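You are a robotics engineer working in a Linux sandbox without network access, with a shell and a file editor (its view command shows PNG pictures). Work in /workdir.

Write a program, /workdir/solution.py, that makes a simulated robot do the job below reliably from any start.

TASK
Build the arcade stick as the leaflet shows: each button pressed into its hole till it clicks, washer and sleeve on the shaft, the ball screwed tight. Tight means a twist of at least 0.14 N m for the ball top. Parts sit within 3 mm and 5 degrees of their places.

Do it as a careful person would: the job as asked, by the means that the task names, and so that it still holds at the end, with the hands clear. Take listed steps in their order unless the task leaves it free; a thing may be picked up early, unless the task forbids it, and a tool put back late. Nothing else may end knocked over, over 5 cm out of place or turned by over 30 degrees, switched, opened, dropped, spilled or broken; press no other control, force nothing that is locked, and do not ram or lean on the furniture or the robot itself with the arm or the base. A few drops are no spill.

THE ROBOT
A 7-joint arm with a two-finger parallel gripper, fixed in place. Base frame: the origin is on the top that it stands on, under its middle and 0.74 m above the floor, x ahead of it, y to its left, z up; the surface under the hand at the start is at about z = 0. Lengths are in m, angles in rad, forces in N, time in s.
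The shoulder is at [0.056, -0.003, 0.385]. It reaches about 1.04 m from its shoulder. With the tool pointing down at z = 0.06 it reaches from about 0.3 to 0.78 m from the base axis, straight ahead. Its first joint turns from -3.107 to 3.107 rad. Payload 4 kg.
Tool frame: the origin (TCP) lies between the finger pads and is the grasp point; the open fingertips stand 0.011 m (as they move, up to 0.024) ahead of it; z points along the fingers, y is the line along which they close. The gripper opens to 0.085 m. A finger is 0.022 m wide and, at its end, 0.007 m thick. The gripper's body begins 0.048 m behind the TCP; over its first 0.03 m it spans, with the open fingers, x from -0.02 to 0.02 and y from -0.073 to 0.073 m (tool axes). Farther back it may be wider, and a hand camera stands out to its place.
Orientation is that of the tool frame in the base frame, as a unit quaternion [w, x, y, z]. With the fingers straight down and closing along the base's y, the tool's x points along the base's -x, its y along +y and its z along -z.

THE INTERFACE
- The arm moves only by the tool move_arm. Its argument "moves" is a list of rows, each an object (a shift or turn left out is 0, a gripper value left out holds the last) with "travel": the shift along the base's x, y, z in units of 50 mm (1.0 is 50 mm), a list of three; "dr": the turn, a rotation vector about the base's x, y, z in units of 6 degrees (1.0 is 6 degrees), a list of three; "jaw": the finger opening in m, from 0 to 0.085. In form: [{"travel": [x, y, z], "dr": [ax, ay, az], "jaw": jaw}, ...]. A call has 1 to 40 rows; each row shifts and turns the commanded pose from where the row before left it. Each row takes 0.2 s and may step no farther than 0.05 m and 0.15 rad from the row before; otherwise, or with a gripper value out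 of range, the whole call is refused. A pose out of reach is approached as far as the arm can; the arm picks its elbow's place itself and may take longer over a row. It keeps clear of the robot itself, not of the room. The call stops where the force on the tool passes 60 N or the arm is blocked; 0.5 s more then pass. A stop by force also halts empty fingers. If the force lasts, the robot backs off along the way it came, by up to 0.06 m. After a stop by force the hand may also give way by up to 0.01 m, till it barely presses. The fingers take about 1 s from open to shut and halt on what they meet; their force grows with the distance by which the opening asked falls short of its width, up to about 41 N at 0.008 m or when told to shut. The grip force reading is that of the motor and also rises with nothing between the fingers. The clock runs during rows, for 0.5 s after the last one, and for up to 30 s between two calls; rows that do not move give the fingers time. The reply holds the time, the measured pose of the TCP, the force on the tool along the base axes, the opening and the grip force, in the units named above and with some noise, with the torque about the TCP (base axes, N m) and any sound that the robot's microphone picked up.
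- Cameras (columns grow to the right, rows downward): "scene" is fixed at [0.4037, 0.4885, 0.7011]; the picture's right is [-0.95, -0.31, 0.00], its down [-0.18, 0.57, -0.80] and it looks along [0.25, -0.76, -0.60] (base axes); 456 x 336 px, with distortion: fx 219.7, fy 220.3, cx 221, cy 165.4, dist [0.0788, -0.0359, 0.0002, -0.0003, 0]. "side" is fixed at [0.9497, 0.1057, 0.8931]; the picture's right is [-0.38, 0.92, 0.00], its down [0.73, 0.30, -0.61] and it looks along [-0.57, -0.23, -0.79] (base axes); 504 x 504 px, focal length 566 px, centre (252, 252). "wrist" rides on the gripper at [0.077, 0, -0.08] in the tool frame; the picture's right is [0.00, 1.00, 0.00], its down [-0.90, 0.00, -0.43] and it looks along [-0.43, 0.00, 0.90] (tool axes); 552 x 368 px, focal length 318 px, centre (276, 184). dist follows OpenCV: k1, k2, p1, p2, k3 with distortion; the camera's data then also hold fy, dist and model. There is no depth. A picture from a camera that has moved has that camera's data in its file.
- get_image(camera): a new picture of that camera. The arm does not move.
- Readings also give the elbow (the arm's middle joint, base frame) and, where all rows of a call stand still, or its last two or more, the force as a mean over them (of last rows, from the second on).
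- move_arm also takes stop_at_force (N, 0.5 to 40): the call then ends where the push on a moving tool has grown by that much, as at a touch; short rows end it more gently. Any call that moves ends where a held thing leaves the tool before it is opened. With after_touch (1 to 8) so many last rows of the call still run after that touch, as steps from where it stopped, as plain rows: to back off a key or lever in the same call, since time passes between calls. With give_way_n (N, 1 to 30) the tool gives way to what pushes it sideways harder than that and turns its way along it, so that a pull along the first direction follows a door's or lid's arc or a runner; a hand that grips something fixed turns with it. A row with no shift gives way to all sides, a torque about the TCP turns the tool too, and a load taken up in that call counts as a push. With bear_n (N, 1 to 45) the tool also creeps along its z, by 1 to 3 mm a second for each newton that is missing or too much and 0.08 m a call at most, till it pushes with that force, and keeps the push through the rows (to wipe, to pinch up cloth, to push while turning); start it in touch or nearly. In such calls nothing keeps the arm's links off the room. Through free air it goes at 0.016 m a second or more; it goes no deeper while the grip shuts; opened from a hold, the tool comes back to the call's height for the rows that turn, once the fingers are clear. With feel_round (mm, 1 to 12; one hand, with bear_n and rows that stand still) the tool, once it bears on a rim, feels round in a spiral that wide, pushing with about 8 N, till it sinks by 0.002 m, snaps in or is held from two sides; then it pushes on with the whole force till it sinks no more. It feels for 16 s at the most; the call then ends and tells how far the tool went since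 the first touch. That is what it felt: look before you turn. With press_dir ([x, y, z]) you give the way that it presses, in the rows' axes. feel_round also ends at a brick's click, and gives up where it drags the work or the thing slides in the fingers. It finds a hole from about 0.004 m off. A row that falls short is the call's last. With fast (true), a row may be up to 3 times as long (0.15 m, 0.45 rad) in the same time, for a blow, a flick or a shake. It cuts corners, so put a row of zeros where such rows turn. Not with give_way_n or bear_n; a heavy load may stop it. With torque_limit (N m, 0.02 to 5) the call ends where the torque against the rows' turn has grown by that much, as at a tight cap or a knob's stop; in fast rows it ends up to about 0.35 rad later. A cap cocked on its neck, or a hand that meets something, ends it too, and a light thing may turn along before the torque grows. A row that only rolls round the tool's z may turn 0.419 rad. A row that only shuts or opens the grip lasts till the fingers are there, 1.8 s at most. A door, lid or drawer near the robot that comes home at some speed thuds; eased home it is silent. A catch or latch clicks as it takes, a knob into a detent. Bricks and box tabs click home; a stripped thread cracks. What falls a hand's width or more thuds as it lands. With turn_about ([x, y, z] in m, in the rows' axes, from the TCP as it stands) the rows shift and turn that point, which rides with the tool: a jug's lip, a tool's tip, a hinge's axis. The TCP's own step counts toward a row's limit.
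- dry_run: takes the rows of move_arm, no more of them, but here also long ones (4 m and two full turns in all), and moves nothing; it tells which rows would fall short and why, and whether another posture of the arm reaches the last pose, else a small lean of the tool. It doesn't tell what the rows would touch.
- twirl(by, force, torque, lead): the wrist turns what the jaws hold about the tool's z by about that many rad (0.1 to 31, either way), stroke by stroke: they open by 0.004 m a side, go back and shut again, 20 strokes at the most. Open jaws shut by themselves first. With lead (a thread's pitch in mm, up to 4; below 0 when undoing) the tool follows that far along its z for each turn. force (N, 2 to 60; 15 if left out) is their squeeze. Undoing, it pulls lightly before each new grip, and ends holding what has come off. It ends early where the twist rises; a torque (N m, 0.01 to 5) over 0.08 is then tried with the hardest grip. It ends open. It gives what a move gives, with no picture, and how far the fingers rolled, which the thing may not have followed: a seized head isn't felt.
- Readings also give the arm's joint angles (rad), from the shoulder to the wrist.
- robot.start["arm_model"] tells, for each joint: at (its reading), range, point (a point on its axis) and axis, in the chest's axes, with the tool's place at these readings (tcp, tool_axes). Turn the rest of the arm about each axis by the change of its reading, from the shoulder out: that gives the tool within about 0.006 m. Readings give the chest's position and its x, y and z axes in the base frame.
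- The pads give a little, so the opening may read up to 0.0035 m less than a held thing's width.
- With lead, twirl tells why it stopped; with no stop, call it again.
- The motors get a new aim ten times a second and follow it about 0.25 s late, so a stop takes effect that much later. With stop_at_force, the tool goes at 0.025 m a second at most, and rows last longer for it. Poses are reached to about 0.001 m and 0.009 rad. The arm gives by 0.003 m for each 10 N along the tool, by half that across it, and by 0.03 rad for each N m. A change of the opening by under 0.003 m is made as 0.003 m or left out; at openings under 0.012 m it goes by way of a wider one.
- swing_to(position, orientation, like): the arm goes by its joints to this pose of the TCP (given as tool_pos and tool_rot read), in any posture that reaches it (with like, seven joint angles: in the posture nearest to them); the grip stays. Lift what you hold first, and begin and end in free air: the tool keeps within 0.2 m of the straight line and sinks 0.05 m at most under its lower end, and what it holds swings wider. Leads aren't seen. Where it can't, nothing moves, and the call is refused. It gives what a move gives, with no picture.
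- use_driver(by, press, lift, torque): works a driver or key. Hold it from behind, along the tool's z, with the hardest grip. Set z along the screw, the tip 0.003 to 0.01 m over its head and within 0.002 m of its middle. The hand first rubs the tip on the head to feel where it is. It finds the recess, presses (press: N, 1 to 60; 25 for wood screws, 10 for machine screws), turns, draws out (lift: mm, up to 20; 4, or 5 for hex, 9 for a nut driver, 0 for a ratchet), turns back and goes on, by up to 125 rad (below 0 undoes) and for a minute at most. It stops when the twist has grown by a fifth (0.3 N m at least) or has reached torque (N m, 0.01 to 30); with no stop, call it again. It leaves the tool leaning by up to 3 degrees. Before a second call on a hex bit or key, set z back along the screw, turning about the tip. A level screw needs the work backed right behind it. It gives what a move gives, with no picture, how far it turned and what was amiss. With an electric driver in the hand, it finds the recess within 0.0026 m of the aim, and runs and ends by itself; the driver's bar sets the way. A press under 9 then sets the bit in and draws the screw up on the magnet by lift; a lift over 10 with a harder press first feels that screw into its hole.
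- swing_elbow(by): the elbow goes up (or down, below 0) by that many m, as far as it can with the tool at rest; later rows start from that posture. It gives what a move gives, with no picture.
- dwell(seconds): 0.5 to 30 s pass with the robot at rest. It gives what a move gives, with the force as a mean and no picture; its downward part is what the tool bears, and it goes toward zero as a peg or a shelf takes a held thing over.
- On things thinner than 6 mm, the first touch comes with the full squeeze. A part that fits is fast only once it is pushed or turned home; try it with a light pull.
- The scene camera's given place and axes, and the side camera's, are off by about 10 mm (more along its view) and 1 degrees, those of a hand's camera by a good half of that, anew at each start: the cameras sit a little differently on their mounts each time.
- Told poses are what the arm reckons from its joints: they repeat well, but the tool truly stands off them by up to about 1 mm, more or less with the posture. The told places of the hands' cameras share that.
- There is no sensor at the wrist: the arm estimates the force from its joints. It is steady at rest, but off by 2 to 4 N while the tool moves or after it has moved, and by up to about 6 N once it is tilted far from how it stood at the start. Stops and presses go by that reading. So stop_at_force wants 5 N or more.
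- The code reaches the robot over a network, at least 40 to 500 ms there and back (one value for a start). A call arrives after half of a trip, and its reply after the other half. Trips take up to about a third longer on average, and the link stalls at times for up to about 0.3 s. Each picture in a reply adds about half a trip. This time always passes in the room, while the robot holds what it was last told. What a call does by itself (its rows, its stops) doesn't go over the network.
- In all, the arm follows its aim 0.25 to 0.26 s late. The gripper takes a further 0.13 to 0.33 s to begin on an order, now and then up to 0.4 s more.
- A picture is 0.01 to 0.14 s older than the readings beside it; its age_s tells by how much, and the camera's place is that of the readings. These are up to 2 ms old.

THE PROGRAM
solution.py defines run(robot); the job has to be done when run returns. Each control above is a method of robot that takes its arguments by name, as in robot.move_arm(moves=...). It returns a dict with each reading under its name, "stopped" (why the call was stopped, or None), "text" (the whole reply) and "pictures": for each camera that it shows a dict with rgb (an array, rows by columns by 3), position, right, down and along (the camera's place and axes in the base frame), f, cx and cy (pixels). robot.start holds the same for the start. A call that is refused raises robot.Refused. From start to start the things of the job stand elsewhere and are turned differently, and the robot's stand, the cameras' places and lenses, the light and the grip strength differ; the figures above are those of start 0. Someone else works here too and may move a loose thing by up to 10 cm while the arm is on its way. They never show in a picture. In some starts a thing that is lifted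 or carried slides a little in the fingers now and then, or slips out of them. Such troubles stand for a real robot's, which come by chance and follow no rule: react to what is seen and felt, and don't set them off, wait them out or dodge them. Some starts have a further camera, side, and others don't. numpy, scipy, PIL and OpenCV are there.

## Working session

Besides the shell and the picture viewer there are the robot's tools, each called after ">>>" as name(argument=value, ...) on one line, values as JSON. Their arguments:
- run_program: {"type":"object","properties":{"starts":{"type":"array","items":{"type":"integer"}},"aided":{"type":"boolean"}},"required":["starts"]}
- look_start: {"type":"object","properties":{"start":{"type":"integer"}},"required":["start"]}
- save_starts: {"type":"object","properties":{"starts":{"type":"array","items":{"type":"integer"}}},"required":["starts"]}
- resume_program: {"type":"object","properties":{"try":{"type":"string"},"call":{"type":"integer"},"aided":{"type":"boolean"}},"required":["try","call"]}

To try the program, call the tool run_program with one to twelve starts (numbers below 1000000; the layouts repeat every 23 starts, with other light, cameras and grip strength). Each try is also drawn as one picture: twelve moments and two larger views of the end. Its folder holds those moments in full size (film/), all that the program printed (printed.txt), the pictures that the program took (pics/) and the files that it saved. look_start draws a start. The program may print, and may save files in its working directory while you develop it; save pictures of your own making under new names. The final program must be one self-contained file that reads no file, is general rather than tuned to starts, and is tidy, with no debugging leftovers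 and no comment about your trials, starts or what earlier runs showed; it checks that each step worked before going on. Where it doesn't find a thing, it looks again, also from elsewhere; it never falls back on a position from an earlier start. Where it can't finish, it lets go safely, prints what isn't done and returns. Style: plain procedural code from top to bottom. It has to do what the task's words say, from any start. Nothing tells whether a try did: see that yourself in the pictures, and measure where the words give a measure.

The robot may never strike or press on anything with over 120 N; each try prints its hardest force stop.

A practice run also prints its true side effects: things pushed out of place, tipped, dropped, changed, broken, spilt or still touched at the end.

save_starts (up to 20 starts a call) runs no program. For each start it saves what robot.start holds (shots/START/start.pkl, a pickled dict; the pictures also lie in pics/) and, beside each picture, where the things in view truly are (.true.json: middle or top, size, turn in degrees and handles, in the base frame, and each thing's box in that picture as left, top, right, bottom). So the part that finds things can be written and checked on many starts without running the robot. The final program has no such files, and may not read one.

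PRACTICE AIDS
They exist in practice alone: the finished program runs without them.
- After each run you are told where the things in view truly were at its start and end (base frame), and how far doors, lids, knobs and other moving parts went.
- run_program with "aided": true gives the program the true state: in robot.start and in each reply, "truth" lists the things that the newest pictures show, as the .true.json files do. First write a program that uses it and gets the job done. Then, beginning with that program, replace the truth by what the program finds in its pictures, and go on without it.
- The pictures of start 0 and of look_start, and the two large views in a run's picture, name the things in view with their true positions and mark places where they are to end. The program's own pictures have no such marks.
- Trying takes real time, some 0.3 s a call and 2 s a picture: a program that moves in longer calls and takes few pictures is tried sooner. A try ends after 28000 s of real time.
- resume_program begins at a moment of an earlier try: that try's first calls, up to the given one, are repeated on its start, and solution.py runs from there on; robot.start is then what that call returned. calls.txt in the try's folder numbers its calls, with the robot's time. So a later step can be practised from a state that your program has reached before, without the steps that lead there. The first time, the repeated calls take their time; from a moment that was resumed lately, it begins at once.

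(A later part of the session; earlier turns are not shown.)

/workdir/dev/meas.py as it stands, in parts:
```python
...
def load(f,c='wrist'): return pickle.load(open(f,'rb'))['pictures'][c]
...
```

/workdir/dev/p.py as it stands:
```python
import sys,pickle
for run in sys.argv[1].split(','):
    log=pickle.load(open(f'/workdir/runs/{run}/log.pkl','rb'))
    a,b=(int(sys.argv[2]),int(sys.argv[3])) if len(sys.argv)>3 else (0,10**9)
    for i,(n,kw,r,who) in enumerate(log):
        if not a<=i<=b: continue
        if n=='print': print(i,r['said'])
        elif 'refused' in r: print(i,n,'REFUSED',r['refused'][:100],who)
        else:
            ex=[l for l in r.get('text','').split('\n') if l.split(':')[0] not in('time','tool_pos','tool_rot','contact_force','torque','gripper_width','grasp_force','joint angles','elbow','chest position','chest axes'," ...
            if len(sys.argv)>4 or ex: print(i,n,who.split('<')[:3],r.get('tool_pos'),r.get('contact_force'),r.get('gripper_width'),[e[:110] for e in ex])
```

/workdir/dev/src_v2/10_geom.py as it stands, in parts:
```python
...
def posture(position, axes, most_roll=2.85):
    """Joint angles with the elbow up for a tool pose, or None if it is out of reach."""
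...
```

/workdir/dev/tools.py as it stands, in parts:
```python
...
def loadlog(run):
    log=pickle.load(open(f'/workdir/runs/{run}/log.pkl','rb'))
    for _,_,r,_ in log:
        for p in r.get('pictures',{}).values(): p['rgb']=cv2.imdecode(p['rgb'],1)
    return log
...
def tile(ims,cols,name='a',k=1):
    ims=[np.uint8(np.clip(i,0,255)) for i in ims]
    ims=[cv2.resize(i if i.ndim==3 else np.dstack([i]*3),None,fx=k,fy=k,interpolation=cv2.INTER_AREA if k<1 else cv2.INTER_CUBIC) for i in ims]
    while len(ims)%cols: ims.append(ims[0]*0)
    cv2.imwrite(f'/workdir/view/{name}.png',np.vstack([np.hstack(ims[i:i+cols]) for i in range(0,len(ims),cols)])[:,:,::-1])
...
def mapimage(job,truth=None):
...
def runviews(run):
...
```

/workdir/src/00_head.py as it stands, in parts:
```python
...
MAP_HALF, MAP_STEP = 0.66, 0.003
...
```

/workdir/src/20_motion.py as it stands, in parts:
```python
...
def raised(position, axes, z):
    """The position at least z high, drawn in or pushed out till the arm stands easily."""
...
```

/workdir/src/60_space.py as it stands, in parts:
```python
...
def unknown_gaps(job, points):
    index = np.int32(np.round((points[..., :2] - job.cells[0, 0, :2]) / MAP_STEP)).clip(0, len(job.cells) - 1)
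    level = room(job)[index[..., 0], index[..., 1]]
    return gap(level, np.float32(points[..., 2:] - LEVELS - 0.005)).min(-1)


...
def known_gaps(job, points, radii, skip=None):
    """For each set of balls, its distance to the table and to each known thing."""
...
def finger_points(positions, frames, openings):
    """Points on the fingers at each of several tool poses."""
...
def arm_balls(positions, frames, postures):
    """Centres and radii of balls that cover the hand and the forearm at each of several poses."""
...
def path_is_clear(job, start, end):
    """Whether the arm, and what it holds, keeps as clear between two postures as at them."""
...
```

```bash
cd /workdir && python dev/s.py 020; cat dev/tools.py
```

```text
== 020_start1 calls 741 pics 192 feel 0 grasps 45 refused 0 reach 0 Not done: red button, black washer, red 
   out 90 after 7.3s [42.  10.5 13.2]
   91 NOTE harness drop [0.42, 0.1054, 0.1317]
   93 LOST button 0.0
   94 NOTE no placing 99
   520 NOTE step failed
   572 NOTE step failed
   817 NOTE step failed
   930 NOTE step failed
== 020_start2 calls 875 pics 241 feel 0 grasps 34 refused 0 reach 0 Not done: black washer, red sleeve, red 
   56 NOTE caught small 0.0523
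   200 ['heard: thud'] call<swing<<genexpr><travel
   out 201 after 7.0s [45.2 -4.7 13.3]
   202 NOTE harness drop [0.4522, -0.0467, 0.1331]
   204 LOST button 0.0
   205 NOTE no placing 72
   out 483 after 1.5s [56.9  3.8  8.4]
   484 LOST button 0.0
   out 642 after 7.0s [ 50.3 -12.1  14. ]
   643 NOTE harness drop [0.5033, -0.121, 0.14]
   645 LOST button 0.0
   646 NOTE no placing 61
   slid 692 slide<line_up<bring_to red arcade but after 9.7s [1.6 0.  3.2] tilt 2
   695 NOTE slid
   slid 697 swing<<genexpr><travel red arcade but after 13.2s [-0.4  0.6  0.6] tilt -2
   760 ['heard: thud'] call<swing<<genexpr><travel
   out 761 after 8.1s [ 71.  -32.7  17. ]
   762 NOTE harness drop [0.7098, -0.3271, 0.1699]
   766 LOST washer 0.0
   767 NOTE no placing 93
== 020_start18 calls 468 pics 134 feel 0 grasps 10 refused 2 reach 1 Not done: blue button, green button, yel
   116 ['heard: thud'] call<swing<<genexpr><travel
   out 117 after 10.1s [ 55.6 -26.7  35.8]
   118 NOTE harness drop [0.5557, -0.2674, 0.3577]
   121 LOST button 0.0
   122 NOTE no placing 62
   out 238 after 11.0s [ 68.2 -18.7  13.8]
   239 NOTE harness drop [0.6818, -0.187, 0.1379]
   242 LOST button 0.0
   243 NOTE no placing 78
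   371 ['heard: thud'] call<swing<<genexpr><travel
   out 372 after 10.7s [ 41.6 -19.4  21.7]
   373 NOTE harness drop [0.4164, -0.1941, 0.2168]
   376 LOST button 0.0
   377 NOTE no placing 92
== 020_start20 calls 735 pics 152 feel 0 grasps 40 refused 1 reach 0 Not done: yellow button, green button, b
   124 ['heard: thud'] call<swing<<genexpr><travel
   out 125 after 12.7s [65.6 22.8 19.6]
   126 NOTE harness drop [0.6559, 0.2282, 0.1962]
   128 LOST button 0.0
   129 NOTE no placing 65
   164 NOTE no placing 0
   186 NOTE no placing 0
   slid 213 slide<line_up<bring_to yellow arcade  after 11.6s [ 2.   0.5 -1.9] tilt 29
   214 NOTE no placing 0
   238 NOTE no placing 0
   260 NOTE no placing 0
   282 NOTE no placing 0
   304 NOTE no placing 0
   326 NOTE no placing 0
   348 NOTE no placing 0
   slid 375 slide<line_up<bring_to yellow arcade  after 11.3s [ 0.4  0.5 -1. ] tilt 15
   slid 381 slide<line_up<bring_to yellow arcade  after 20.7s [ 2.2 -0.7 -1.9] tilt 36
   slid 385 slide<line_up<bring_to yellow arcade  after 22.8s [ 2.1  0.3 -2.8] tilt 69
   388 NOTE caught button 0.0523
   404 NOTE step failed
   441 NOTE no placing 0
   464 NOTE no placing 0
   slid 465 slide<rise_to<bring_to yellow arcade  after 3.1s [ 0.4 -0.4  3.4] tilt 0
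   486 NOTE no placing 0
   508 NOTE no placing 0
   530 NOTE no placing 0
   552 NOTE no placing 0
   574 NOTE no placing 0
   596 NOTE no placing 0
   618 NOTE no placing 0
   640 NOTE no placing 0
   662 NOTE no placing 0
   684 NOTE no placing 0
   706 NOTE no placing 0
   728 NOTE no placing 0
   750 NOTE no placing 0
   772 NOTE no placing 0
   794 NOTE no placing 0
   816 NOTE no placing 0
   838 NOTE no placing 0
   860 NOTE no placing 0
   890 NOTE no placing 0
   912 NOTE no placing 0
   934 NOTE no placing 0
   956 NOTE no placing 0
import sys,json,time,glob,pickle,os
sys.path.insert(0,'/workdir')
exec(''.join(open(f).read() for f in sorted(glob.glob('/workdir/src/*.py'))))
np.set_printoptions(precision=4,suppress=True,linewidth=160)
def loadlog(run):
    log=pickle.load(open(f'/workdir/runs/{run}/log.pkl','rb'))
    for _,_,r,_ in log:
        for p in r.get('pictures',{}).values(): p['rgb']=cv2.imdecode(p['rgb'],1)
    return log
def offs(log):
    E=[]
    for _,_,r,_ in log:
        if 'tool_pos' in r: rd=r
        if 'wrist' in r.get('pictures',{}):
            pos,R=tool_pose(SimpleNamespace(reading=rd)); E.append(r['pictures']['wrist']['position']-pos-R@CAMERA_AT)
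    return E
def views(log,mount=np.zeros(6)):
    out=[]
    for i,(n,kw,r,who) in enumerate(log):
        if 'tool_pos' in r: reading=r
        if n=='get_image':
            job=SimpleNamespace(robot=SimpleNamespace(get_image=lambda camera:r),mount=mount,done=0,fallen=None,ball_axis=UP,ball_sure=True,failed=[],daring=0,reading=reading,gain=np.ones(3),offsets=offs(log))
            v=look(job); v.i=i; v.job=job; v.truth=r.get('truth'); v.raw=r['pictures']['wrist']['rgb']; v.who=who; out.append(v)
    return out
def tile(ims,cols,name='a',k=1):
    ims=[np.uint8(np.clip(i,0,255)) for i in ims]
    ims=[cv2.resize(i if i.ndim==3 else np.dstack([i]*3),None,fx=k,fy=k,interpolation=cv2.INTER_AREA if k<1 else cv2.INTER_CUBIC) for i in ims]
    while len(ims)%cols: ims.append(ims[0]*0)
    cv2.imwrite(f'/workdir/view/{name}.png',np.vstack([np.hstack(ims[i:i+cols]) for i in range(0,len(ims),cols)])[:,:,::-1])
M0=np.array([-.0041,.0028,-.004,.0017,-.0041,.002])
def oldview(path,width=0.085,mount=M0):
    r=pickle.load(open('/workdir/runs/'+path+'.pkl','rb')); p=r['pictures']['wrist']
    C=np.array([p['right'],p['down'],p['along']]).T
    T=np.array([[0,1,0],[-.903,0,-.43],[-.43,0,.903]]).T
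    R=Rotation.from_matrix(C@T.T); x,y,z,w=R.as_quat()
    reading=dict(tool_pos=np.array(p['position'])-R.apply(CAMERA_AT),tool_rot=[w,x,y,z],gripper_width=width)
    job=SimpleNamespace(robot=SimpleNamespace(get_image=lambda camera:r),mount=mount,done=0,fallen=None,ball_axis=UP,ball_sure=True,failed=[],daring=0,reading=reading,gain=np.ones(3),held=None)
    v=look(job); v.job=job; v.truth=r.get('truth'); v.raw=p['rgb']; return v
MOUNTS={'009_start1':[.0012,-.0021,.0050,.0007,.0002,.0047],'009_start4':[-.0063,.0045,.0071,-.0059,-.0030,-.0023],'009_start14':[-.0028,.0023,.0138,-.0038,-.0038,-.0004],'009_start20':[.0032,-.0001,-.0010,-.0060,-.0105,.0041]}
def true_parts(truth):
    out=[]
    for t in truth or []:
        n=t['name']
        kc={'dust washer':('washer','black'),'shaft sleeve':('sleeve','red'),'ball top':('ball','red'),'small arcade button':('small','white')}.get(n) or (('button',n.split()[0]) if n.endswith('arcade button') else None)
        if kc:
            p=new_part(*kc,np.array([*t['centre'][:2],t['foot_top_z'][0]+MIDDLE[kc[0]]])); p.t=t; out.append(p)
    return out
def true_case(truth):
    for t in truth or []:
        if t['name']=='arcade stick case': return np.array([*t['centre'][:2],np.radians(t['yaw']),PANEL_Z])
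def crop(v,part,size=200,span=0.06,draw=True):
    c=project(v,part.centre); k=size/(span*v.f/np.linalg.norm(part.centre-v.eye))
    M=np.array([[k,0,size/2-k*c[0]],[0,k,size/2-k*c[1]]]); im=cv2.warpAffine(v.raw,M,(size,size),flags=cv2.INTER_CUBIC)
    im=np.uint8(255*(im/255)**0.75)
    if draw:
        P,N,o,i=outline(part.kind,part.centre[None],part.axis[None],v.eye); px=project(v,P[0])*k+M[:,2]
        for p,a,b in zip(px,o[0],i[0]):
            if a>0 or b>0: cv2.circle(im,tuple(np.int32(p*8)),6,(0,255,255) if a>0 else (255,0,255),-1,cv2.LINE_AA,3)
    cv2.putText(im,'%s %.2f'%(part.kind,part.score),(2,12),0,0.45,(255,255,255),1,cv2.LINE_AA)
    return im
def mapimage(job,truth=None):
    R=room(job); H=((R<0)*(LEVELS+0.01)).max(-1)
    im=cv2.applyColorMap(np.uint8(H/0.3*255),cv2.COLORMAP_TURBO)[:,:,::-1].copy(); im[H==0]=255
    px=lambda p:tuple(np.int32((np.array(p[:2])-job.cells[0,0,:2])[::-1]/MAP_STEP).tolist())
    for p in job.parts: cv2.circle(im,px(p.centre),int(RADIUS[p.kind]/MAP_STEP),(0,160,0),1)
    cv2.polylines(im,[np.array([px(c) for c in on_case(job.case,CASE_HALF*np.array([[1,1],[1,-1],[-1,-1],[-1,1]]))])],True,(0,0,0))
    for t in truth or []:
        if 'size' in t and not true_parts([t]) and t['name']!='arcade stick case':
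            cv2.polylines(im,[np.array([px(c) for c in on_case(np.array([*t['centre'][:2],np.radians(t['yaw'])]),np.array(t['size'][:2])/2*np.array([[1,1],[1,-1],[-1,-1],[-1,1]]))])],True,(255,0,255))
    cv2.circle(im,px(SHOULDER),8,(0,0,0),-1)
    return im
def alltruth(V):
    T={}
    for v in V:
        for t in v.truth or []: T[(t['name'],round(t['centre'][0],2),round(t['centre'][1],2))]=t
    return list(T.values())
def report(parts,TP):
    s=''; used=set()
    for p in TP:
        c=[q for q in parts if flat_distance(q.centre,p.centre)<0.015]
        if not c: s+=' MISS(%s %s)'%(p.colour,p.kind); continue
        q=c[0]; used.add(id(q)); s+=' %s%s:%d'%(p.colour[0]+p.kind[:2],'' if (q.kind,q.colour)==(p.kind,p.colour) else '=AS='+q.colour+q.kind,q.score*100)
        if flat_distance(q.centre,p.centre)>0.004: s+='(%dmm)'%(flat_distance(q.centre,p.centre)*1000)
    return s+'  FALSE '+' '.join('%s:%d'%(q.colour[0]+q.kind[:2],q.score*100) for q in parts if id(q) not in used)
def runviews(run):
    log=loadlog(run); c=f'/workdir/dev/cal_{run}.pkl'
    if not os.path.exists(c):
        n=[i for i,l in enumerate(log) if l[0]=='print'][0]
        V=[v for v in views(log[:n]) if 'sweep' not in v.who][-10:]; job=V[0].job
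        S=[(v,find_case(job,v)) for v in V]; S=[s for s in S if s[1] is not None]; assert calibrate(job,S)
        for v in V: mount_camera(v,job.mount)
        white_balance(job,V); pickle.dump((job.mount,job.gain),open(c,'wb'))
    mount,gain=pickle.load(open(c,'rb'))
    O=offs(log)
    def get(i):
        j=i
        while 'tool_pos' not in log[j][2]: j-=1
        r=log[i][2]; job=SimpleNamespace(robot=SimpleNamespace(get_image=lambda camera:r),mount=mount,done=0,fallen=None,ball_axis=UP,ball_sure=True,failed=[],daring=0,reading=log[j][2],gain=gain,parts=[],rest=None,held=None,offsets=list(O),lost=set())
        v=look(job); v.i=i; v.job=job; v.truth=r.get('truth'); v.raw=r['pictures']['wrist']['rgb']; v.who=log[i][3]
        j=i
        while j>0 and true_case(log[j][2].get('truth')) is None: j-=1
        job.case=true_case(log[j][2].get('truth')); return v
    return log,get
class Halt(Exception): pass
def replay(run,upto):
    """job state of a logged run (with that run's own code) just before log entry upto"""
    log=loadlog(run); src=open(f'/workdir/runs/{run}/solution.py').read(); src=src[:src.index('_run = run')]
    G={'print':lambda *a:None}; exec(src,G); st={'i':0}
    class Ref(Exception): pass
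    class R:
        Refused=Ref; start=log[0][2]
        def __getattr__(s,name):
            def call(**kw):
                st['i']+=1
                while log[st['i']][0]=='print': st['i']+=1
                if st['i']>=upto: raise Halt
                n,k,r,w=log[st['i']]; assert n==name,(st,n,name)
                if 'refused' in r: raise Ref(r['refused'])
                return r
            return call
    try: G['run'](R())
    except Halt:
        tb=sys.exc_info()[2]
        while 'job' not in tb.tb_frame.f_locals: tb=tb.tb_next
        return tb.tb_frame.f_locals['job']
def lineviews(sel=None):
    for v in pickle.load(open('/workdir/dev/line.pkl','rb')):
        if sel is None or sel(v):
            v.rgb=cv2.GaussianBlur(np.float32(v.raw),(0,0),0.7); read_colours(v.job,v); yield v
def closeviews(sel=None):
    for v in pickle.load(open('/workdir/dev/close.pkl','rb')):
        if sel is None or sel(v):
            v.rgb=cv2.GaussianBlur(np.float32(v.raw),(0,0),0.7); read_colours(v.job,v); yield v
            del v.rgb,v.relief,v.tint
```

```bash
cd /workdir && python dev/p.py 020_start1 480 600 | cut -c1-220 | head -70
```

```text
498 grasp [ 0.3   1.25  0.    0.65 -0.    0.94 -0.  ] lean 0.3 doubt 0.007 0.033
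500 seen red ball [0.8183 0.237  0.0148] [0. 0. 1.] 0.95
501 bore 1.04 [-0.7   0.25  0.66]
507 grasp [ 0.34  0.56  0.02  1.94 -0.02  0.64 -1.03] lean 0.0 doubt 0.126 0.033
509 seen red button [0.4485 0.1359 0.057 ] [0. 0. 1.] 0.77
512 move_arm ['slide', 'lower', 'press_on'] [0.4502, 0.1353, 0.1039] [1.5, -0.3, 1.5] 0.0 ['stopped in row 16: the force on the tool changed by as much as was asked; the commanded pose now lies on the r']
513 pressed 8 0.0151 False
517 move_arm ['slide', 'lower', 'press_on'] [0.45, 0.135, 0.1038] [1.9, 0.1, 0.9] 0.0 ['stopped in row 7: the force on the tool changed by as much as was asked; the commanded pose now lies on the ro']
518 pressed 8 0.015 False
520 NOTE step failed
521 STEP 8 button red 808.0
546 grasp [ 0.38  1.31  0.04  0.51  0.14  1.08 -0.64] lean 0.3 doubt 0.031 0.033
548 seen red ball [0.819  0.2364 0.0148] [0. 0. 1.] 0.9
549 bore 0.97 [0.11 0.37 0.92]
555 grasp [ 0.31  0.56 -0.03  1.94  0.02  0.64  1.03] lean 0.0 doubt 0.132 0.033
557 seen red button [0.449  0.1374 0.0613] [0.03 0.9  0.43] 0.83
559 grasp [ 0.02  0.6   0.    2.06 -0.78  0.6  -0.96] lean -0.4 doubt 0.05 0.033
561 seen red button [0.4488 0.1371 0.057 ] [0. 0. 1.] 0.78
564 move_arm ['slide', 'lower', 'press_on'] [0.4499, 0.1353, 0.1034] [-0.1, -0.5, 0.8] 0.0 ['stopped in row 14: the force on the tool changed by as much as was asked; the commanded pose now lies on the r']
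565 pressed 8 0.0146 False
569 move_arm ['slide', 'lower', 'press_on'] [0.4499, 0.1348, 0.1036] [1.8, 0.0, 0.3] 0.0 ['stopped in row 7: the force on the tool changed by as much as was asked; the commanded pose now lies on the ro']
570 pressed 8 0.0148 False
572 NOTE step failed
573 STEP 8 button red 889.2
598 grasp [0.44 1.36 0.01 0.43 0.36 1.16 2.02] lean -0.4 doubt 0.038 0.033
600 seen red ball [0.817  0.2378 0.0148] [0. 0. 1.] 0.86
```

```bash
cd /workdir && python dev/p.py 020_start20 120 240 | cut -c1-220 | head -60; echo ...;  python dev/p.py 020_start20 360 445 | cut -c1-220 | head -60
```

```text
122 swing_to REFUSED it found no way there; nothing moved swing<<genexpr><travel<first_reachable
124 move_arm ['call', 'swing', ''] [0.6104, 0.2299, 0.1964] [-0.8, -0.5, -0.3] 0.0365 ['heard: thud']
126 NOTE harness drop [0.6559, 0.2282, 0.1962]
128 LOST button 0.0
129 NOTE no placing 65
154 grasp [0.28 0.98 0.   1.22 0.11 0.89 1.98] lean -0.1 doubt 0.023 0.033
156 seen yellow button [0.6617 0.1471 0.02  ] [0. 0. 1.] 0.83
159 seen yellow button [0.6614 0.1475 0.02  ] [0. 0. 1.] 0.73
164 NOTE no placing 0
167 park button lean -0.1 [-0.  0.  1.] [0.537 0.419 0.081]
169 hold [ 0.8 -0.1 17.7] ([0.0, 0.1, 17.7], -0.1, 0.85) ([-0.3, 0.1, 18.2], -0.06, 0.97)
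171 move_arm ['slide', 'lower', 'set_down'] [0.5375, 0.4196, 0.0381] [-0.2, -0.4, 1.2] 0.0328 ['stopped in row 12: the force on the tool changed by as much as was asked; the commanded pose now lies on the r']
176 grasp [ 0.7   1.05 -0.03  1.06  0.03  1.03  0.16] lean 0.0 doubt 0.13 0.033
178 seen yellow button [0.5364 0.4188 0.02  ] [0. 0. 1.] 0.77
181 seen yellow button [0.5364 0.4185 0.02  ] [0. 0. 1.] 0.92
186 NOTE no placing 0
189 park button lean 0.0 [0. 0. 1.] [0.536 0.418 0.081]
191 hold [ 0.2 -0.  18.2] ([-0.1, -0.2, 18.2], 0.0, 0.81) ([-3.6, -0.6, 20.6], -0.07, 0.84)
193 move_arm ['slide', 'lower', 'set_down'] [0.5365, 0.4184, 0.0383] [-1.0, -0.7, 1.2] 0.0328 ['stopped in row 12: the force on the tool changed by as much as was asked; the commanded pose now lies on the r']
198 grasp [ 0.73  1.05  0.02  1.06 -0.02  1.03  0.01] lean 0.0 doubt 0.132 0.033
200 seen yellow button [0.5362 0.4187 0.02  ] [0. 0. 1.] 0.7
203 seen yellow button [0.5363 0.4191 0.02  ] [0. 0. 1.] 0.91
211 hold [ 0.  -0.  17.9] ([0.1, 0.5, 17.9], -0.0, 0.63) ([-0.4, 0.3, 18.3], 0.03, 0.64)
212 case [ 0.4756  0.2318 -0.7101  0.0546] shift [ -1.8   0.8 -60.4]
213 move_arm ['slide', 'line_up', 'bring_to_place'] [0.511, 0.2342, 0.12] [-1.3, -0.5, -0.5] 0.0328 ['stopped in row 12: the force on the tool changed by as much as was asked; the commanded pose now lies on the r']
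214 NOTE no placing 0
219 park button lean -0.0 [-0. -0.  1.] [0.536 0.419 0.081]
221 hold [ 0.1  0.5 17.9] ([-2.4, 0.5, 17.9], -0.0, 0.44) ([12.4, 0.6, 14.3], -0.08, 0.46)
223 move_arm ['slide', 'lower', 'set_down'] [0.5359, 0.4188, 0.0405] [-1.3, -1.0, 1.8] 0.0328 ['stopped in row 9: the force on the tool changed by as much as was asked; the commanded pose now lies on the ro']
228 grasp [ 0.71  1.04 -0.03  1.07  0.03  1.03  0.16] lean 0.0 doubt 0.13 0.033
230 seen yellow button [0.5504 0.4328 0.02  ] [0. 0. 1.] 0.78
233 seen yellow button [0.5502 0.4329 0.02  ] [0. 0. 1.] 0.92
238 NOTE no placing 0
...
360 grasp [ 0.71  1.04 -0.01  1.07  0.01  1.02  0.17] lean 0.0 doubt 0.13 0.033
362 seen yellow button [0.5364 0.4189 0.02  ] [0. 0. 1.] 0.78
365 seen yellow button [0.5364 0.4189 0.02  ] [0. 0. 1.] 0.91
373 hold [ 0.4  0.  17.7] ([0.5, 0.7, 17.7], 0.0, 0.65) ([-0.4, 0.9, 18.9], 0.04, 0.66)
374 case [ 0.4757  0.2317 -0.7098  0.0546] shift [ -2.1   0.7 -60.4]
375 move_arm ['slide', 'line_up', 'bring_to_place'] [0.5088, 0.2338, 0.1167] [0.2, -0.2, -0.2] 0.0328 ['stopped in row 13: the force on the tool changed by as much as was asked; the commanded pose now lies on the r']
379 hold [ 0.5  0.7 17.7] ([2.1, 0.5, 17.7], 0.0, 0.48) ([-0.2, -0.0, 18.1], -0.24, 0.61)
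380 case [ 0.4756  0.2319 -0.7111  0.0548] shift [-7.000e-01  1.000e-01 -1.201e+02]
383 hold [ 0.5  0.7 17.7] ([4.9, 0.4, 17.7], 0.0, 0.59) ([7.8, 0.5, 17.2], 0.23, 0.58)
384 case [ 0.4754  0.2318 -0.7096  0.0552] shift [ -1.5   4.1 -10.1]
387 pushed to 0.0523 of 0.05 [-1.6, -1.2, 6.2]
388 NOTE caught button 0.0523
391 pushed to 0.0517 of 0.05 [-0.9, -0.3, 3.7]
396 move_arm ['slide', 'lower', 'press_on'] [0.5102, 0.2348, 0.1046] [-0.9, -0.8, 2.5] 0.0 ['stopped in row 6: the force on the tool changed by as much as was asked; the commanded pose now lies on the ro']
397 pressed 2 0.0158 False
401 move_arm ['slide', 'lower', 'press_on'] [0.5095, 0.2339, 0.1046] [-0.6, -0.8, 2.8] 0.0 ['stopped in row 7: the force on the tool changed by as much as was asked; the commanded pose now lies on the ro']
402 pressed 2 0.0158 False
404 NOTE step failed
405 STEP 2 button yellow 643.4
431 grasp [ 0.52  0.77 -0.01  1.48  0.01  0.89  0.52] lean 0.0 doubt 0.186 0.033
433 seen yellow button [0.5235 0.27   0.076 ] [0. 0. 1.] 0.79
436 seen yellow button [0.523 0.27  0.076] [0. 0. 1.] 0.7
441 NOTE no placing 0
445 park button lean 0.0 [-0.  0.  1.] [0.536 0.418 0.081]
```

```bash
cd /workdir && cat > dev/t5.py <<'E'
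import sys; sys.path.insert(0,'/workdir/dev')
from tools import *
ims=[]
for run,idx in [('020_start1',[508,556,560]),('020_start20',[210,378,432])]:
    log,get=runviews(run)
    for i in idx:
        v=get(i); ims.append(v.raw)
        print(run,i,[(t['name'][:12],np.round(t['centre'],3).tolist(),t.get('tilt')) for t in v.truth if 'button' in t['name'] and t['centre'][2]>.052])
tile(ims,3)
E
python dev/t5.py; python dev/p.py 020_start1 60 135 | cut -c1-200
```

```text
020_start1 508 [('red arcade b', [0.45, 0.133, 0.061], 138)]
020_start1 556 [('red arcade b', [0.45, 0.133, 0.061], 139), ('red mist but', [0.322, -0.131, 0.111], None)]
020_start1 560 [('red arcade b', [0.45, 0.133, 0.061], 139), ('red mist but', [0.322, -0.131, 0.111], None)]
020_start20 210 [('yellow arcad', [0.51, 0.249, 0.07], 0), ('yellow arcad', [0.512, 0.233, 0.141], 0)]
020_start20 378 [('yellow arcad', [0.51, 0.265, 0.07], 0), ('yellow arcad', [0.51, 0.236, 0.201], 15)]
020_start20 432 [('yellow arcad', [0.524, 0.271, 0.072], 10), ('yellow arcad', [0.51, 0.236, 0.062], 127)]
61 STEP 1 button red 118.4
67 grasp [ 0.38  1.31  0.04  0.5   0.14  1.09 -0.64] lean 0.3 doubt 0.03 0.033
69 seen red ball [0.819  0.2362 0.0148] [0. 0. 1.] 0.91
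70 bore 0.98 [-0.11  0.37  0.92]
77 grasp [ 0.24  0.58 -0.01  2.29  0.01  0.27  0.52] lean 0.0 doubt 0.03 0.033
79 seen red button [0.3648 0.0806 0.02  ] [0. 0. 1.] 0.86
82 seen red button [0.3649 0.0806 0.02  ] [0. 0. 1.] 0.89
91 NOTE harness drop [0.42, 0.1054, 0.1317]
93 LOST button 0.0
94 NOTE no placing 99
118 grasp [ 0.44  1.36 -0.03  0.43  0.4   1.16  2.01] lean -0.4 doubt 0.038 0.033
120 seen red ball [0.8173 0.2378 0.0148] [0. 0. 1.] 0.87
121 bore 1.06 [-0.18 -0.61  0.77]
129 grasp [0.46 0.67 0.24 2.3  0.92 0.32 0.66] lean -0.4 doubt 0.016 0.033
131 seen red button [ 0.3979 -0.0296  0.02  ] [0. 0. 1.] 0.83
134 seen red button [ 0.3979 -0.0295  0.02  ] [0. 0. 1.] 0.82
```

View /workdir/view/a.png

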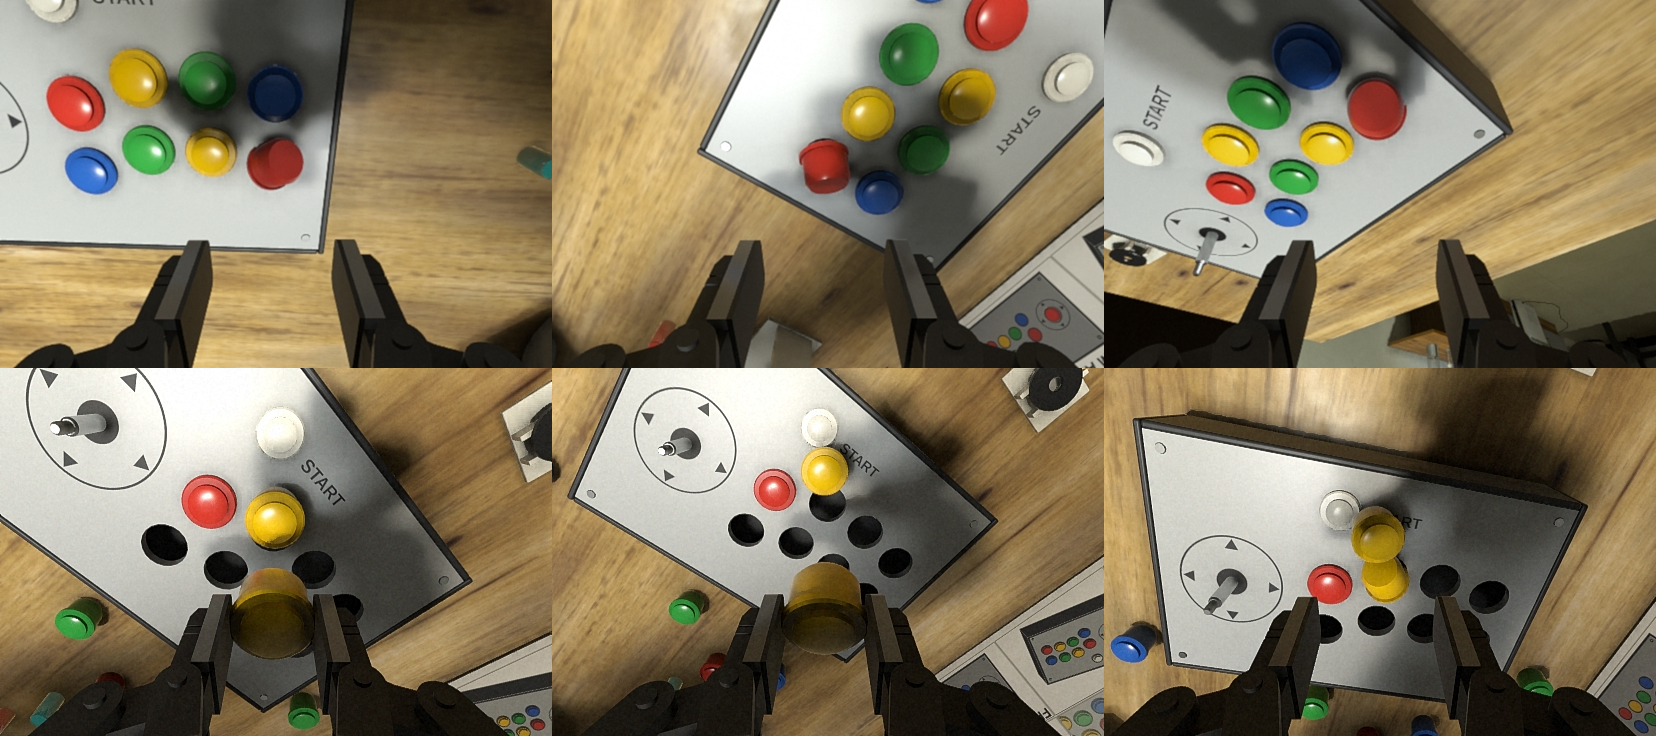

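```bash
cd /workdir && cat > dev/carry.py <<'E'
import sys,pickle,glob,numpy as np
for d in sorted(glob.glob(f'/workdir/runs/{sys.argv[1]}*'),key=lambda d:int(d.split('start')[1].split('_')[0])):
    log=pickle.load(open(d+'/log.pkl','rb')); out=[]; z=None
    for i,(n,kw,r,who) in enumerate(log):
        if 'tool_pos' not in r: continue
        if 'set_jaw<pick_up' in who and kw['moves'][0]['jaw']==0: z=0; t0=r['time']; t1=t0
        elif z is not None:
            z=max(z,r['tool_pos'][2])
            if n=='swing_to': t1=r['time']
            if 'let_go' in who or n=='twirl' or r['gripper_width']<0.005: out.append('%d(%.0fs)'%(z*100,t1-t0)); z=None
    print(d.split('/')[-1],' '.join(out))
E
python dev/carry.py 017; python dev/carry.py 018; python dev/p.py 018_start19 60 100 all | cut -c1-170
```

```text
017_start8 17(11s) 15(6s) 22(16s) 15(6s) 16(6s) 17(10s) 15(5s) 16(5s) 16(5s) 16(8s) 17(8s) 15(11s) 29(8s) 14(6s)
017_start9 15(6s) 16(7s) 15(6s) 16(7s) 17(12s) 16(5s) 16(5s) 16(8s) 16(9s) 17(8s) 15(5s) 15(7s)
017_start11 37(10s) 16(5s) 16(5s) 15(7s) 17(8s) 16(5s) 16(6s) 16(5s) 16(6s) 16(4s) 17(7s) 15(6s) 15(6s)
017_start15 15(6s) 15(5s) 15(5s) 17(8s) 38(9s) 15(6s) 15(5s) 16(11s) 16(8s) 16(5s) 16(6s) 15(7s) 15(5s)
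017_start17 36(18s) 22(8s) 16(5s) 15(8s) 16(7s) 16(5s) 15(8s) 16(7s) 16(4s) 16(5s) 17(5s) 15(5s) 15(4s)
018_start0 37(13s) 16(6s) 16(8s) 16(13s) 17(5s) 16(8s) 15(4s) 16(5s) 16(7s) 17(5s) 15(10s) 15(5s)
018_start8 16(9s) 15(6s) 37(12s) 16(6s) 16(5s) 15(5s) 16(6s) 16(6s) 17(9s) 17(8s) 15(8s) 20(9s) 14(6s)
018_start18 37(10s) 16(6s) 16(6s) 16(9s) 16(9s) 21(13s) 16(5s) 16(9s) 16(13s) 16(10s) 17(8s) 15(8s) 15(6s)
018_start19 15(7s) 15(6s) 16(11s) 16(8s) 17(9s) 15(5s) 37(9s) 16(4s) 22(9s) 17(7s) 15(6s) 15(5s)
018_start21 29(16s) 15(7s) 17(10s) 16(9s) 16(6s) 16(6s) 16(7s) 16(5s) 16(8s) 16(8s) 15(8s) 15(8s)
018_start22 15(6s) 16(7s) 16(6s) 16(8s) 17(9s) 15(4s) 16(10s) 17(8s) 16(5s) 17(7s) 15(8s) 15(7s)
60 move_arm ['slide', 'fit_button', 'build'] [0.5014, -0.3145, 0.1184] [-0.3, -0.2, 0.7] 0.0 []
61 STEP 1 button red 110.0
62 move_arm ['set_jaw', 'approach', 'pick_up'] [0.5015, -0.3145, 0.118] [-0.3, -0.1, 0.8] 0.0851 []
63 move_arm ['slide', 'rise_to', 'travel'] [0.5011, -0.3148, 0.2182] [0.0, 0.3, 0.0] 0.0851 []
64 swing_to ['swing', '', 'genexpr>'] [0.2569, -0.1865, 0.2197] [0.3, 0.0, -0.5] 0.0851 []
65 move_arm ['slide', 'travel', 'first_reachable'] [0.2573, -0.1863, 0.1228] [-0.1, 0.6, -0.2] 0.0851 []
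66 grasp [-0.76  0.56  0.    2.43 -0.    0.16  0.35] lean 0.0 doubt 0.02 0.033
67 get_image ['look', 'look_closely', 'approach'] None None None []
68 seen red button [ 0.2578 -0.1855  0.02  ] [0. 0. 1.] 0.85
69 move_arm ['slide', 'approach', 'pick_up'] [0.2581, -0.1854, 0.0775] [-0.2, -0.1, -0.1] 0.0851 []
70 get_image ['look', 'look_closely', 'approach'] None None None []
71 seen red button [ 0.2574 -0.1857  0.02  ] [0. 0. 1.] 0.92
72 move_arm ['slide', 'pick_up', 'bring_to_place'] [0.2571, -0.1853, 0.0741] [0.0, 0.2, 0.0] 0.0452 []
73 move_arm ['slide', 'lower', 'pick_up'] [0.2576, -0.186, 0.0381] [0.5, 0.2, -1.2] 0.0452 []
74 move_arm ['set_jaw', 'pick_up', 'bring_to_place'] [0.2575, -0.1859, 0.0383] [0.5, 0.3, -0.9] 0.0327 []
75 move_arm ['slide', 'pick_up', 'bring_to_place'] [0.2575, -0.1858, 0.0884] [-0.1, 0.5, -1.3] 0.0327 []
76 move_arm ['slide', 'rise_to', 'travel'] [0.2576, -0.1855, 0.13] [-0.9, 0.2, -0.6] 0.0327 []
77 swing_to ['swing', '', 'genexpr>'] [0.4999, -0.2569, 0.1578] [-2.1, -1.0, -0.1] 0.0327 []
78 get_image ['look', 'line_up', 'bring_to_place'] None None None []
79 hold [-0.1  0.  18.3] ([0.2, -0.4, 18.3], -0.0, 0.85) ([-1.5, -0.3, 20.5], 0.02, 0.95)
80 case [ 0.4831 -0.2492 -3.1156  0.055 ] shift [ -1.   -0.2 -53.5]
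81 move_arm ['slide', 'line_up', 'bring_to_place'] [0.499, -0.257, 0.1041] [-1.1, -0.8, -0.9] 0.0327 []
82 get_image ['look', 'line_up', 'bring_to_place'] None None None []
83 hold [ 0.2 -0.4 18.3] ([-0.0, 0.2, 18.3], -0.0, 0.77) ([1.3, -0.1, 16.1], -0.0, 0.77)
84 case [ 0.4834 -0.2496 -3.1159  0.0558] shift [ 0.7 -0.  -6.8]
85 move_arm ['slide', 'line_up', 'bring_to_place'] [0.5, -0.2574, 0.098] [-1.3, 0.7, 0.5] 0.0327 []
86 move_arm ['slide', 'lower', 'push_in'] [0.5001, -0.2572, 0.0828] [0.5, 1.1, -0.1] 0.0327 []
87 pushed to 0.0445 of 0.044 [0.5, 1.1, -0.1]
88 move_arm ['set_jaw', 'let_go', 'fit_button'] [0.5001, -0.2572, 0.0828] [0.5, 1.0, 0.1] 0.0395 []
89 move_arm ['slide', 'let_go', 'fit_button'] [0.4995, -0.2571, 0.1225] [-0.6, 0.2, -1.2] 0.0395 []
90 move_arm ['slide', 'press_on', 'fit_button'] [0.4998, -0.2573, 0.1226] [-0.7, 0.4, -1.1] 0.0395 []
91 move_arm ['set_jaw', 'press_on', 'fit_button'] [0.4997, -0.2573, 0.1225] [-0.7, 0.4, -1.2] 0.0 []
92 move_arm ['slide', 'lower', 'press_on'] [0.4995, -0.2572, 0.101] [-0.8, 0.0, 1.4] 0.0 []
93 move_arm ['slide', 'lower', 'press_on'] [0.4998, -0.2571, 0.0886] [-1.1, 0.3, 2.3] 0.0 ['heard: snap', 'stopped in row 24: the force on the tool changed by as much as 
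94 pressed 1 -0.0002 True
95 move_arm ['slide', 'fit_button', 'build'] [0.4993, -0.2569, 0.1185] [-0.1, 0.0, -1.4] 0.0 []
96 STEP 2 button yellow 154.0
97 move_arm ['set_jaw', 'approach', 'pick_up'] [0.4995, -0.2571, 0.1187] [0.4, -0.5, -0.7] 0.0851 []
98 move_arm ['slide', 'rise_to', 'travel'] [0.5003, -0.2572, 0.22] [0.7, 0.5, -1.1] 0.0851 []
99 swing_to ['swing', '', 'genexpr>'] [0.6657, -0.3224, 0.2217] [0.3, -0.3, -0.4] 0.0851 []
100 swing_to ['swing', '', 'genexpr>'] [0.7826, -0.3504, 0.2198] [0.2, -0.4, -0.7] 0.0851 []
```

```bash
cd /workdir && cat > dev/snap.py <<'E'
import sys; sys.path.insert(0,'/workdir/dev')
from tools import *
import copy
def snap(run,upto):
    log=loadlog(run); src=open(f'/workdir/runs/{run}/solution.py').read(); src=src[:src.index('_run = run')]
    G={'print':lambda *a:None}; exec(src,G); st={'i':0}; out=[]
    tr=G['travel']; rt=G['rise_to']
    def rise_to(job,z): st['z']=max(st.get('z',0),z); return rt(job,z)
    def travel(job,p,a,**kw):
        s=None
        if job.held:
            s=copy.copy(job); s.robot=None; s.room=None; s.reading={k:v for k,v in job.reading.items() if k!='pictures'}; s=copy.deepcopy(s); s.free=np.packbits(s.free,-1); i=st['i']
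        st['z']=0; r=tr(job,p,a,**kw)
        if s and st['z']>0.2: out.append((run,i,s,p,a,st['z']))
        return r
    G['travel']=travel; G['rise_to']=rise_to
    class Ref(Exception): pass
    class R:
        Refused=Ref; start=log[0][2]
        def __getattr__(s,name):
            def call(**kw):
                st['i']+=1
                while st['i']<len(log) and log[st['i']][0]=='print': st['i']+=1
                if st['i']>=min(upto,len(log)): raise Halt
                n,k,r,w=log[st['i']]; assert n==name,(st,n,name)
                if 'refused' in r: raise Ref(r['refused'])
                return r
            return call
    try: G['run'](R())
    except Halt: pass
    pickle.dump(out,open(f'/workdir/dev/snap_{run}.pkl','wb')); print(run,[(o[1],o[5]) for o in out],flush=True)
for a in sys.argv[1:]: snap(a.split(':')[0],int(a.split(':')[1]))
E
(OMP_NUM_THREADS=1 python dev/snap.py 018_start0:80 018_start8:160 018_start18:300 018_start21:90 & OMP_NUM_THREADS=1 python dev/snap.py 018_start19:400 017_start11:80 017_start15:230 017_start17:130; wait)
```

```text
018_start0 [(70, 0.37)]
018_start19 [(274, 0.37), (357, 0.22)]
018_start8 [(118, 0.37)]
017_start11 [(43, 0.37)]
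017_start15 [(198, 0.37)]
017_start17 [(49, 0.37), (75, 0.22)]
018_start18 [(197, 0.37)]
018_start21 [(43, 0.29), (44, 0.29), (44, 0.29)]
```

```bash
cd /workdir && cat > dev/t6.py <<'E'
import sys; sys.path.insert(0,'/workdir/dev')
from tools import *
ims=[]
for f in sorted(glob.glob('/workdir/dev/snap_*.pkl')):
  for run,i,job,position,axes,zz in pickle.load(open(f,'rb'))[:1]:
    job.free=np.unpackbits(job.free,-1)[...,:len(job.cells)]
    print(run,i,zz,job.aim.round(2),position.round(2)); im=mapimage(job)
    for z in (0.0,0.13,0.17,0.22):
        start,end=(posture(raised(*pose,z),pose[1],np.pi) for pose in ((job.aim,job.aim_axes),(position,axes)))
        if start is None or end is None: print(z,'none'); continue
        postures=np.linspace(start,end,25)
        positions,frames=(np.array(r) for r in zip(*map(pose_at,postures)))
        c,r=arm_balls(positions,frames,postures); tips=finger_points(positions,frames,[0.033])
        c,r=np.hstack([c,tips,(positions+frames@job.held.centre)[:,None]]),np.concatenate([r,np.zeros(tips.shape[1]),[.024]])
        u=unknown_gaps(job,c)-r; k=known_gaps(job,c,r)
        print('  ',z,path_is_clear(job,start,end),'unk',np.int32(u.min(1)*1000)[[0,1,2,3,4,6,8,10,12,16,20,24]],'ball',u.argmin(1)[[0,2,4,8]],'known',np.int32(k.min(1)*1000)[[0,2,4,8,12,16,20,24]],'roll',(end-start)[[0,6]].round(1))
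        if z==0.13:
            for b in (7,-1):
                cv2.polylines(im,[np.int32((c[:,b,:2]-job.cells[0,0,:2])[:,::-1]/MAP_STEP)],False,(255,0,255) if b==7 else (0,0,255))
    ims.append(im)
tile(ims,4)
E
python dev/t6.py
```

```text
017_start11 43 0.37 [ 0.28 -0.43  0.15] [ 0.48 -0.06  0.08]Traceback (most recent call last):
  File "/workdir/dev/t6.py", line 7, in <module>
    print(run,i,zz,job.aim.round(2),position.round(2)); im=mapimage(job)
                                                           ~~~~~~~~^^^^^
  File "/workdir/dev/tools.py", line 62, in mapimage
    R=room(job); H=((R<0)*(LEVELS+0.01)).max(-1)
  File "<string>", line 837, in room
  File "<string>", line 828, in is_low
AttributeError: 'types.SimpleNamespace' object has no attribute 'heights'
```

View /workdir/view/a.png

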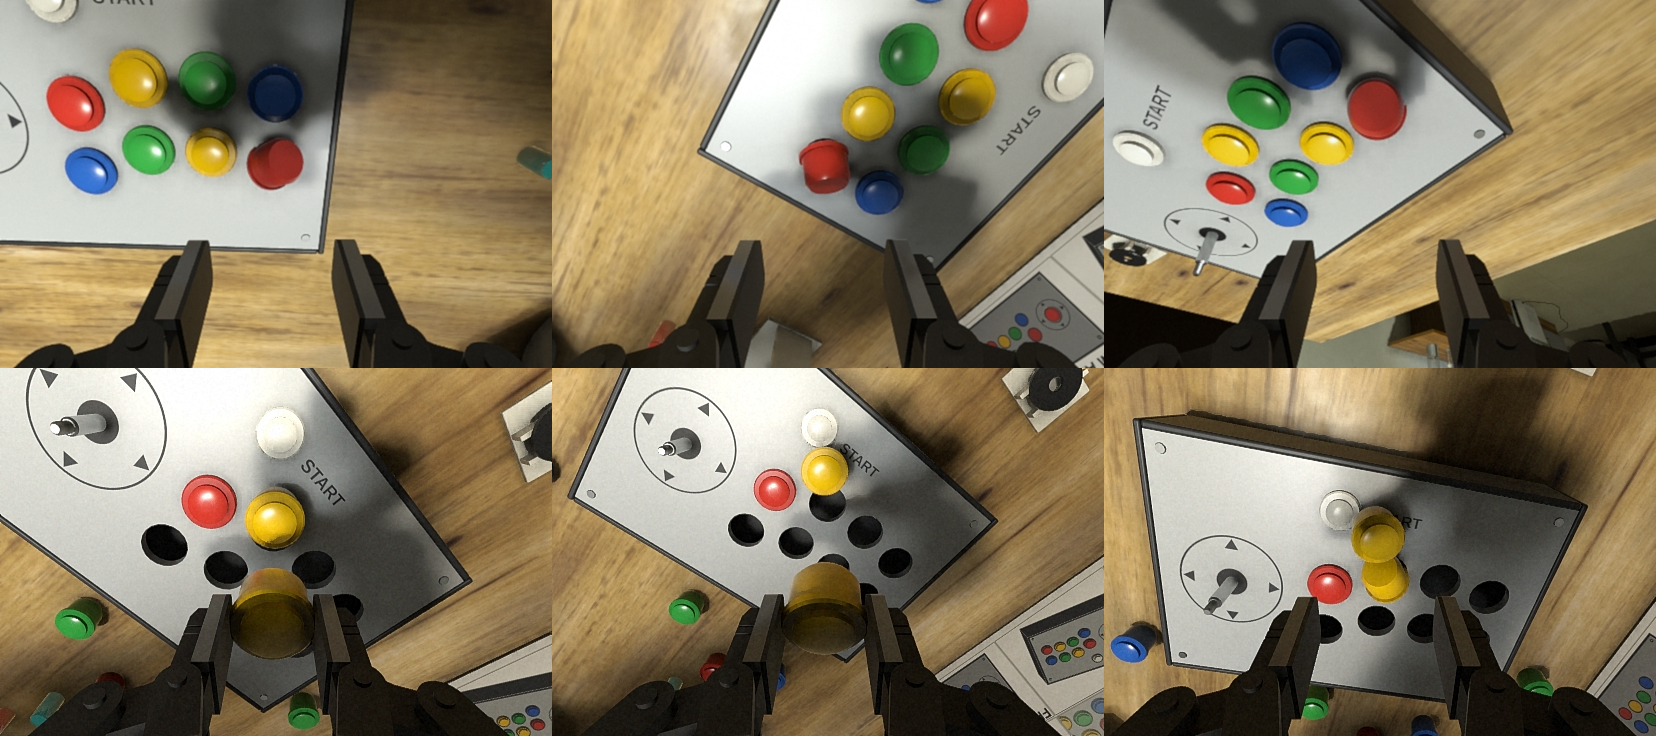

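```bash
cd /workdir && sed -i 's/^    print(run,i,zz/    job.heights=(standing(job,1)*LEVELS[:,None,None]).max(0)\n    print(run,i,zz/' dev/t6.py && python dev/t6.py
```

```text
017_start11 43 0.37 [ 0.28 -0.43  0.15] [ 0.48 -0.06  0.08]
   0.0 False unk [ 11  21  24  31  39  62  90 120 151 205 154 123] ball [123 114 114  26] known [100  84  60  28  15   2  -2  39] roll [ 0.8 -1. ]
   0.13 False unk [ 11  21  21  28  38  59  86 116 148 207 154 124] ball [123 114 114  26] known [100  88  68  43  38  34  33  88] roll [ 0.8 -1. ]
   0.17 False unk [ 11  21  24  30  38  59  88 118 149 205 154 124] ball [123 114 114 123] known [118 103  85  69  67  66  69 116] roll [ 0.8 -1.1]
   0.22 False unk [ 11  22  27  38  45  68  97 127 157 199 154 124] ball [123 114  66  26] known [159 142 128 117 115 115 118 154] roll [ 0.8 -1.3]
017_start15 198 0.37 [ 0.21 -0.35  0.09] [ 0.59 -0.03  0.08]
   0.0 False unk [-13   0  15  25  30  26  33  55  74 130 124  30] ball [123  25  26 123] known [46 27 24 18  9 -3 -9 38] roll [0.9 0.6]
   0.13 False unk [-13   0  15  28  33  30  41  68  94 144 140  61] ball [123  25  26  26] known [78 72 71 63 46 40 27 64] roll [0.9 0.4]
   0.17 False unk [-13   1  15  32  39  38  48  77 108 157 161  89] ball [123 123  26 123] known [114 113 107  96  83  68  58  94] roll [0.9 0.2]
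   0.22 False unk [-13   1  17  35  45  45  59  86 122 174 182  92] ball [123  25  26  26] known [161 160 148 140 135 108 104 138] roll [0.9 0. ]
017_start17 49 0.37 [ 0.16 -0.41  0.09] [0.54 0.03 0.08]
   0.0 False unk [  7  -4 -24 -22 -20  -3  16  59  74 149  86  45] ball [  0   8 123   4] known [ 43  -8  -3 -40 -98 -49  -3  39] roll [0.9 2.8]
   0.13 False unk [  7  -6 -30 -14 -11   8  47  60  89 148  88  46] ball [  0   8 123   4] known [ 76  37  25 -20 -41 -30  38  89] roll [0.9 2.7]
   0.17 False unk [  7  -4 -27 -14  -3  24  47  70 107 145  90  52] ball [  0 123   4   4] known [112  81  66  16 -19  22  78 129] roll [0.9 2.5]
   0.22 False unk [ 12   2  -5 -13 -16 -25 -43 -40  -9  86 102  55] ball [122   0   1 123] known [150 176 190 193 163 108  87 174] roll [0.9 5.2]
018_start0 70 0.37 [ 0.17 -0.4   0.09] [ 0.39 -0.27  0.16]
   0.0 False unk [  3 -10 -15 -10 -10 -28 -20   0  -4   4  32  90] ball [9 9 5 0] known [29 47 54 50 41 38 47 63] roll [0.6 2.9]
   0.13 False unk [  3  -8 -12  -5  -7 -28 -18  -1  -1   8  33  90] ball [9 9 5 0] known [66 76 78 67 58 53 55 63] roll [0.6 2.9]
   0.17 False unk [  9  -1  -6  -1  -2 -21 -15  -1   0   8  36  90] ball [9 9 5 0] known [104 110 102  91  80  72  70  71] roll [0.6 2.9]
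   0.22 False unk [ 21  20  15  14   9 -11  -9   1  12  11  48  95] ball [  0 123 101   0] known [153 150 143 135 127 122 120 119] roll [0.6 2.9]
018_start18 197 0.37 [ 0.2  -0.4   0.09] [0.56 0.12 0.08]
   0.0 False unk [ -8  -7 -18  -7  10  43  85 126 158 175 104 -18] ball [78  4  4  4] known [ 33  28  17  15 -14 -15 -16  39] roll [1.3 0.1]
   0.13 False unk [ -8  -7 -16  -7  10  43  85 126 158 198 119  20] ball [78  4  4  4] known [71 67 62 59 33 33 33 73] roll [1.3 0.1]
   0.17 False unk [ -8  -5 -16  -7  10  43  86 126 158 219 139  44] ball [78  4  4  4] known [108 106 102  90  73  73  72 101] roll [1.3 0.1]
   0.22 False unk [ -8  -3 -11  -7  10  43  86 126 158 241 171  46] ball [78  4  4  4] known [157 155 153 136 124 124 109 143] roll [1.3 0. ]
018_start19 274 0.37 [ 0.22 -0.43  0.09] [ 0.46 -0.23  0.16]
   0.0 False unk [ -4   0  -6  -6  -6  -6  -3  11  35  85 140 188] ball [123 114 102 123] known [46 44 40 49 48 45 48 63] roll [ 0.8 -0.2]
   0.13 False unk [  6   5   3   6   3   4  17  35  55 108 153 188] ball [  4 114   9   9] known [82 73 68 65 50 53 51 63] roll [ 0.8 -0.6]
   0.17 False unk [  6   6   6   8   4  11  22  42  64 118 160 192] ball [  4 102   9   9] known [116 106 100  82  70  70  62  69] roll [ 0.8 -0.9]
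   0.22 False unk [  7   4   6  10  14  24  36  53  74 124 171 215] ball [  4 114 123 123] known [162 154 150 126 119 117 112 117] roll [ 0.8 -1. ]
018_start21 43 0.29 [ 0.39 -0.45  0.09] [ 0.56 -0.31  0.16]
   0.0 False unk [20  8 -8 -7 -3 18 17 19 33 65 97 95] ball [123   0   0   7] known [45 52 48 13 12 15 30 65] roll [0.6 2. ]
   0.13 False unk [20 12  3 -9  3 16 18 11 17 45 87 95] ball [123 113   0   7] known [88 79 64 35 25 27 40 65] roll [0.6 2.4]
   0.17 False unk [20 14  5 -5  0 19 10  9 11 34 84 95] ball [123 113   0   7] known [118 104  91  65  50  48  55  72] roll [0.6 2.7]
   0.22 False unk [ 20  17   9   1   5  19  13   6  11  31  83 102] ball [123 113   0   7] known [155 145 135 116 104 101 108 120] roll [0.6 2.9]
018_start8 118 0.37 [ 0.23 -0.43  0.09] [ 0.49 -0.2   0.16]
   0.0 False unk [  6  -4 -12 -28 -33 -42 -42 -37 -18  32  57 111] ball [114   4   4   4] known [45 55 63 74 78 59 34 60] roll [ 0.4 -1.1]
   0.13 False unk [  8   2  -7 -16 -18 -28 -28 -16   0  42  65 111] ball [123   4   4   4] known [88 92 94 95 84 51 42 60] roll [ 0.4 -1.5]
   0.17 False unk [  8   5   0  -7  -9 -12  -9   0  14  48  67 111] ball [123   4   4   4] known [128 127 125 112  95  60  58  69] roll [ 0.4 -1.8]
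   0.22 False unk [  8   5   2   0  -4  -4   0   7  23  61  82 119] ball [123   4   4   4] known [176 170 163 150 123 105 109 118] roll [ 0.4 -2.1]
```

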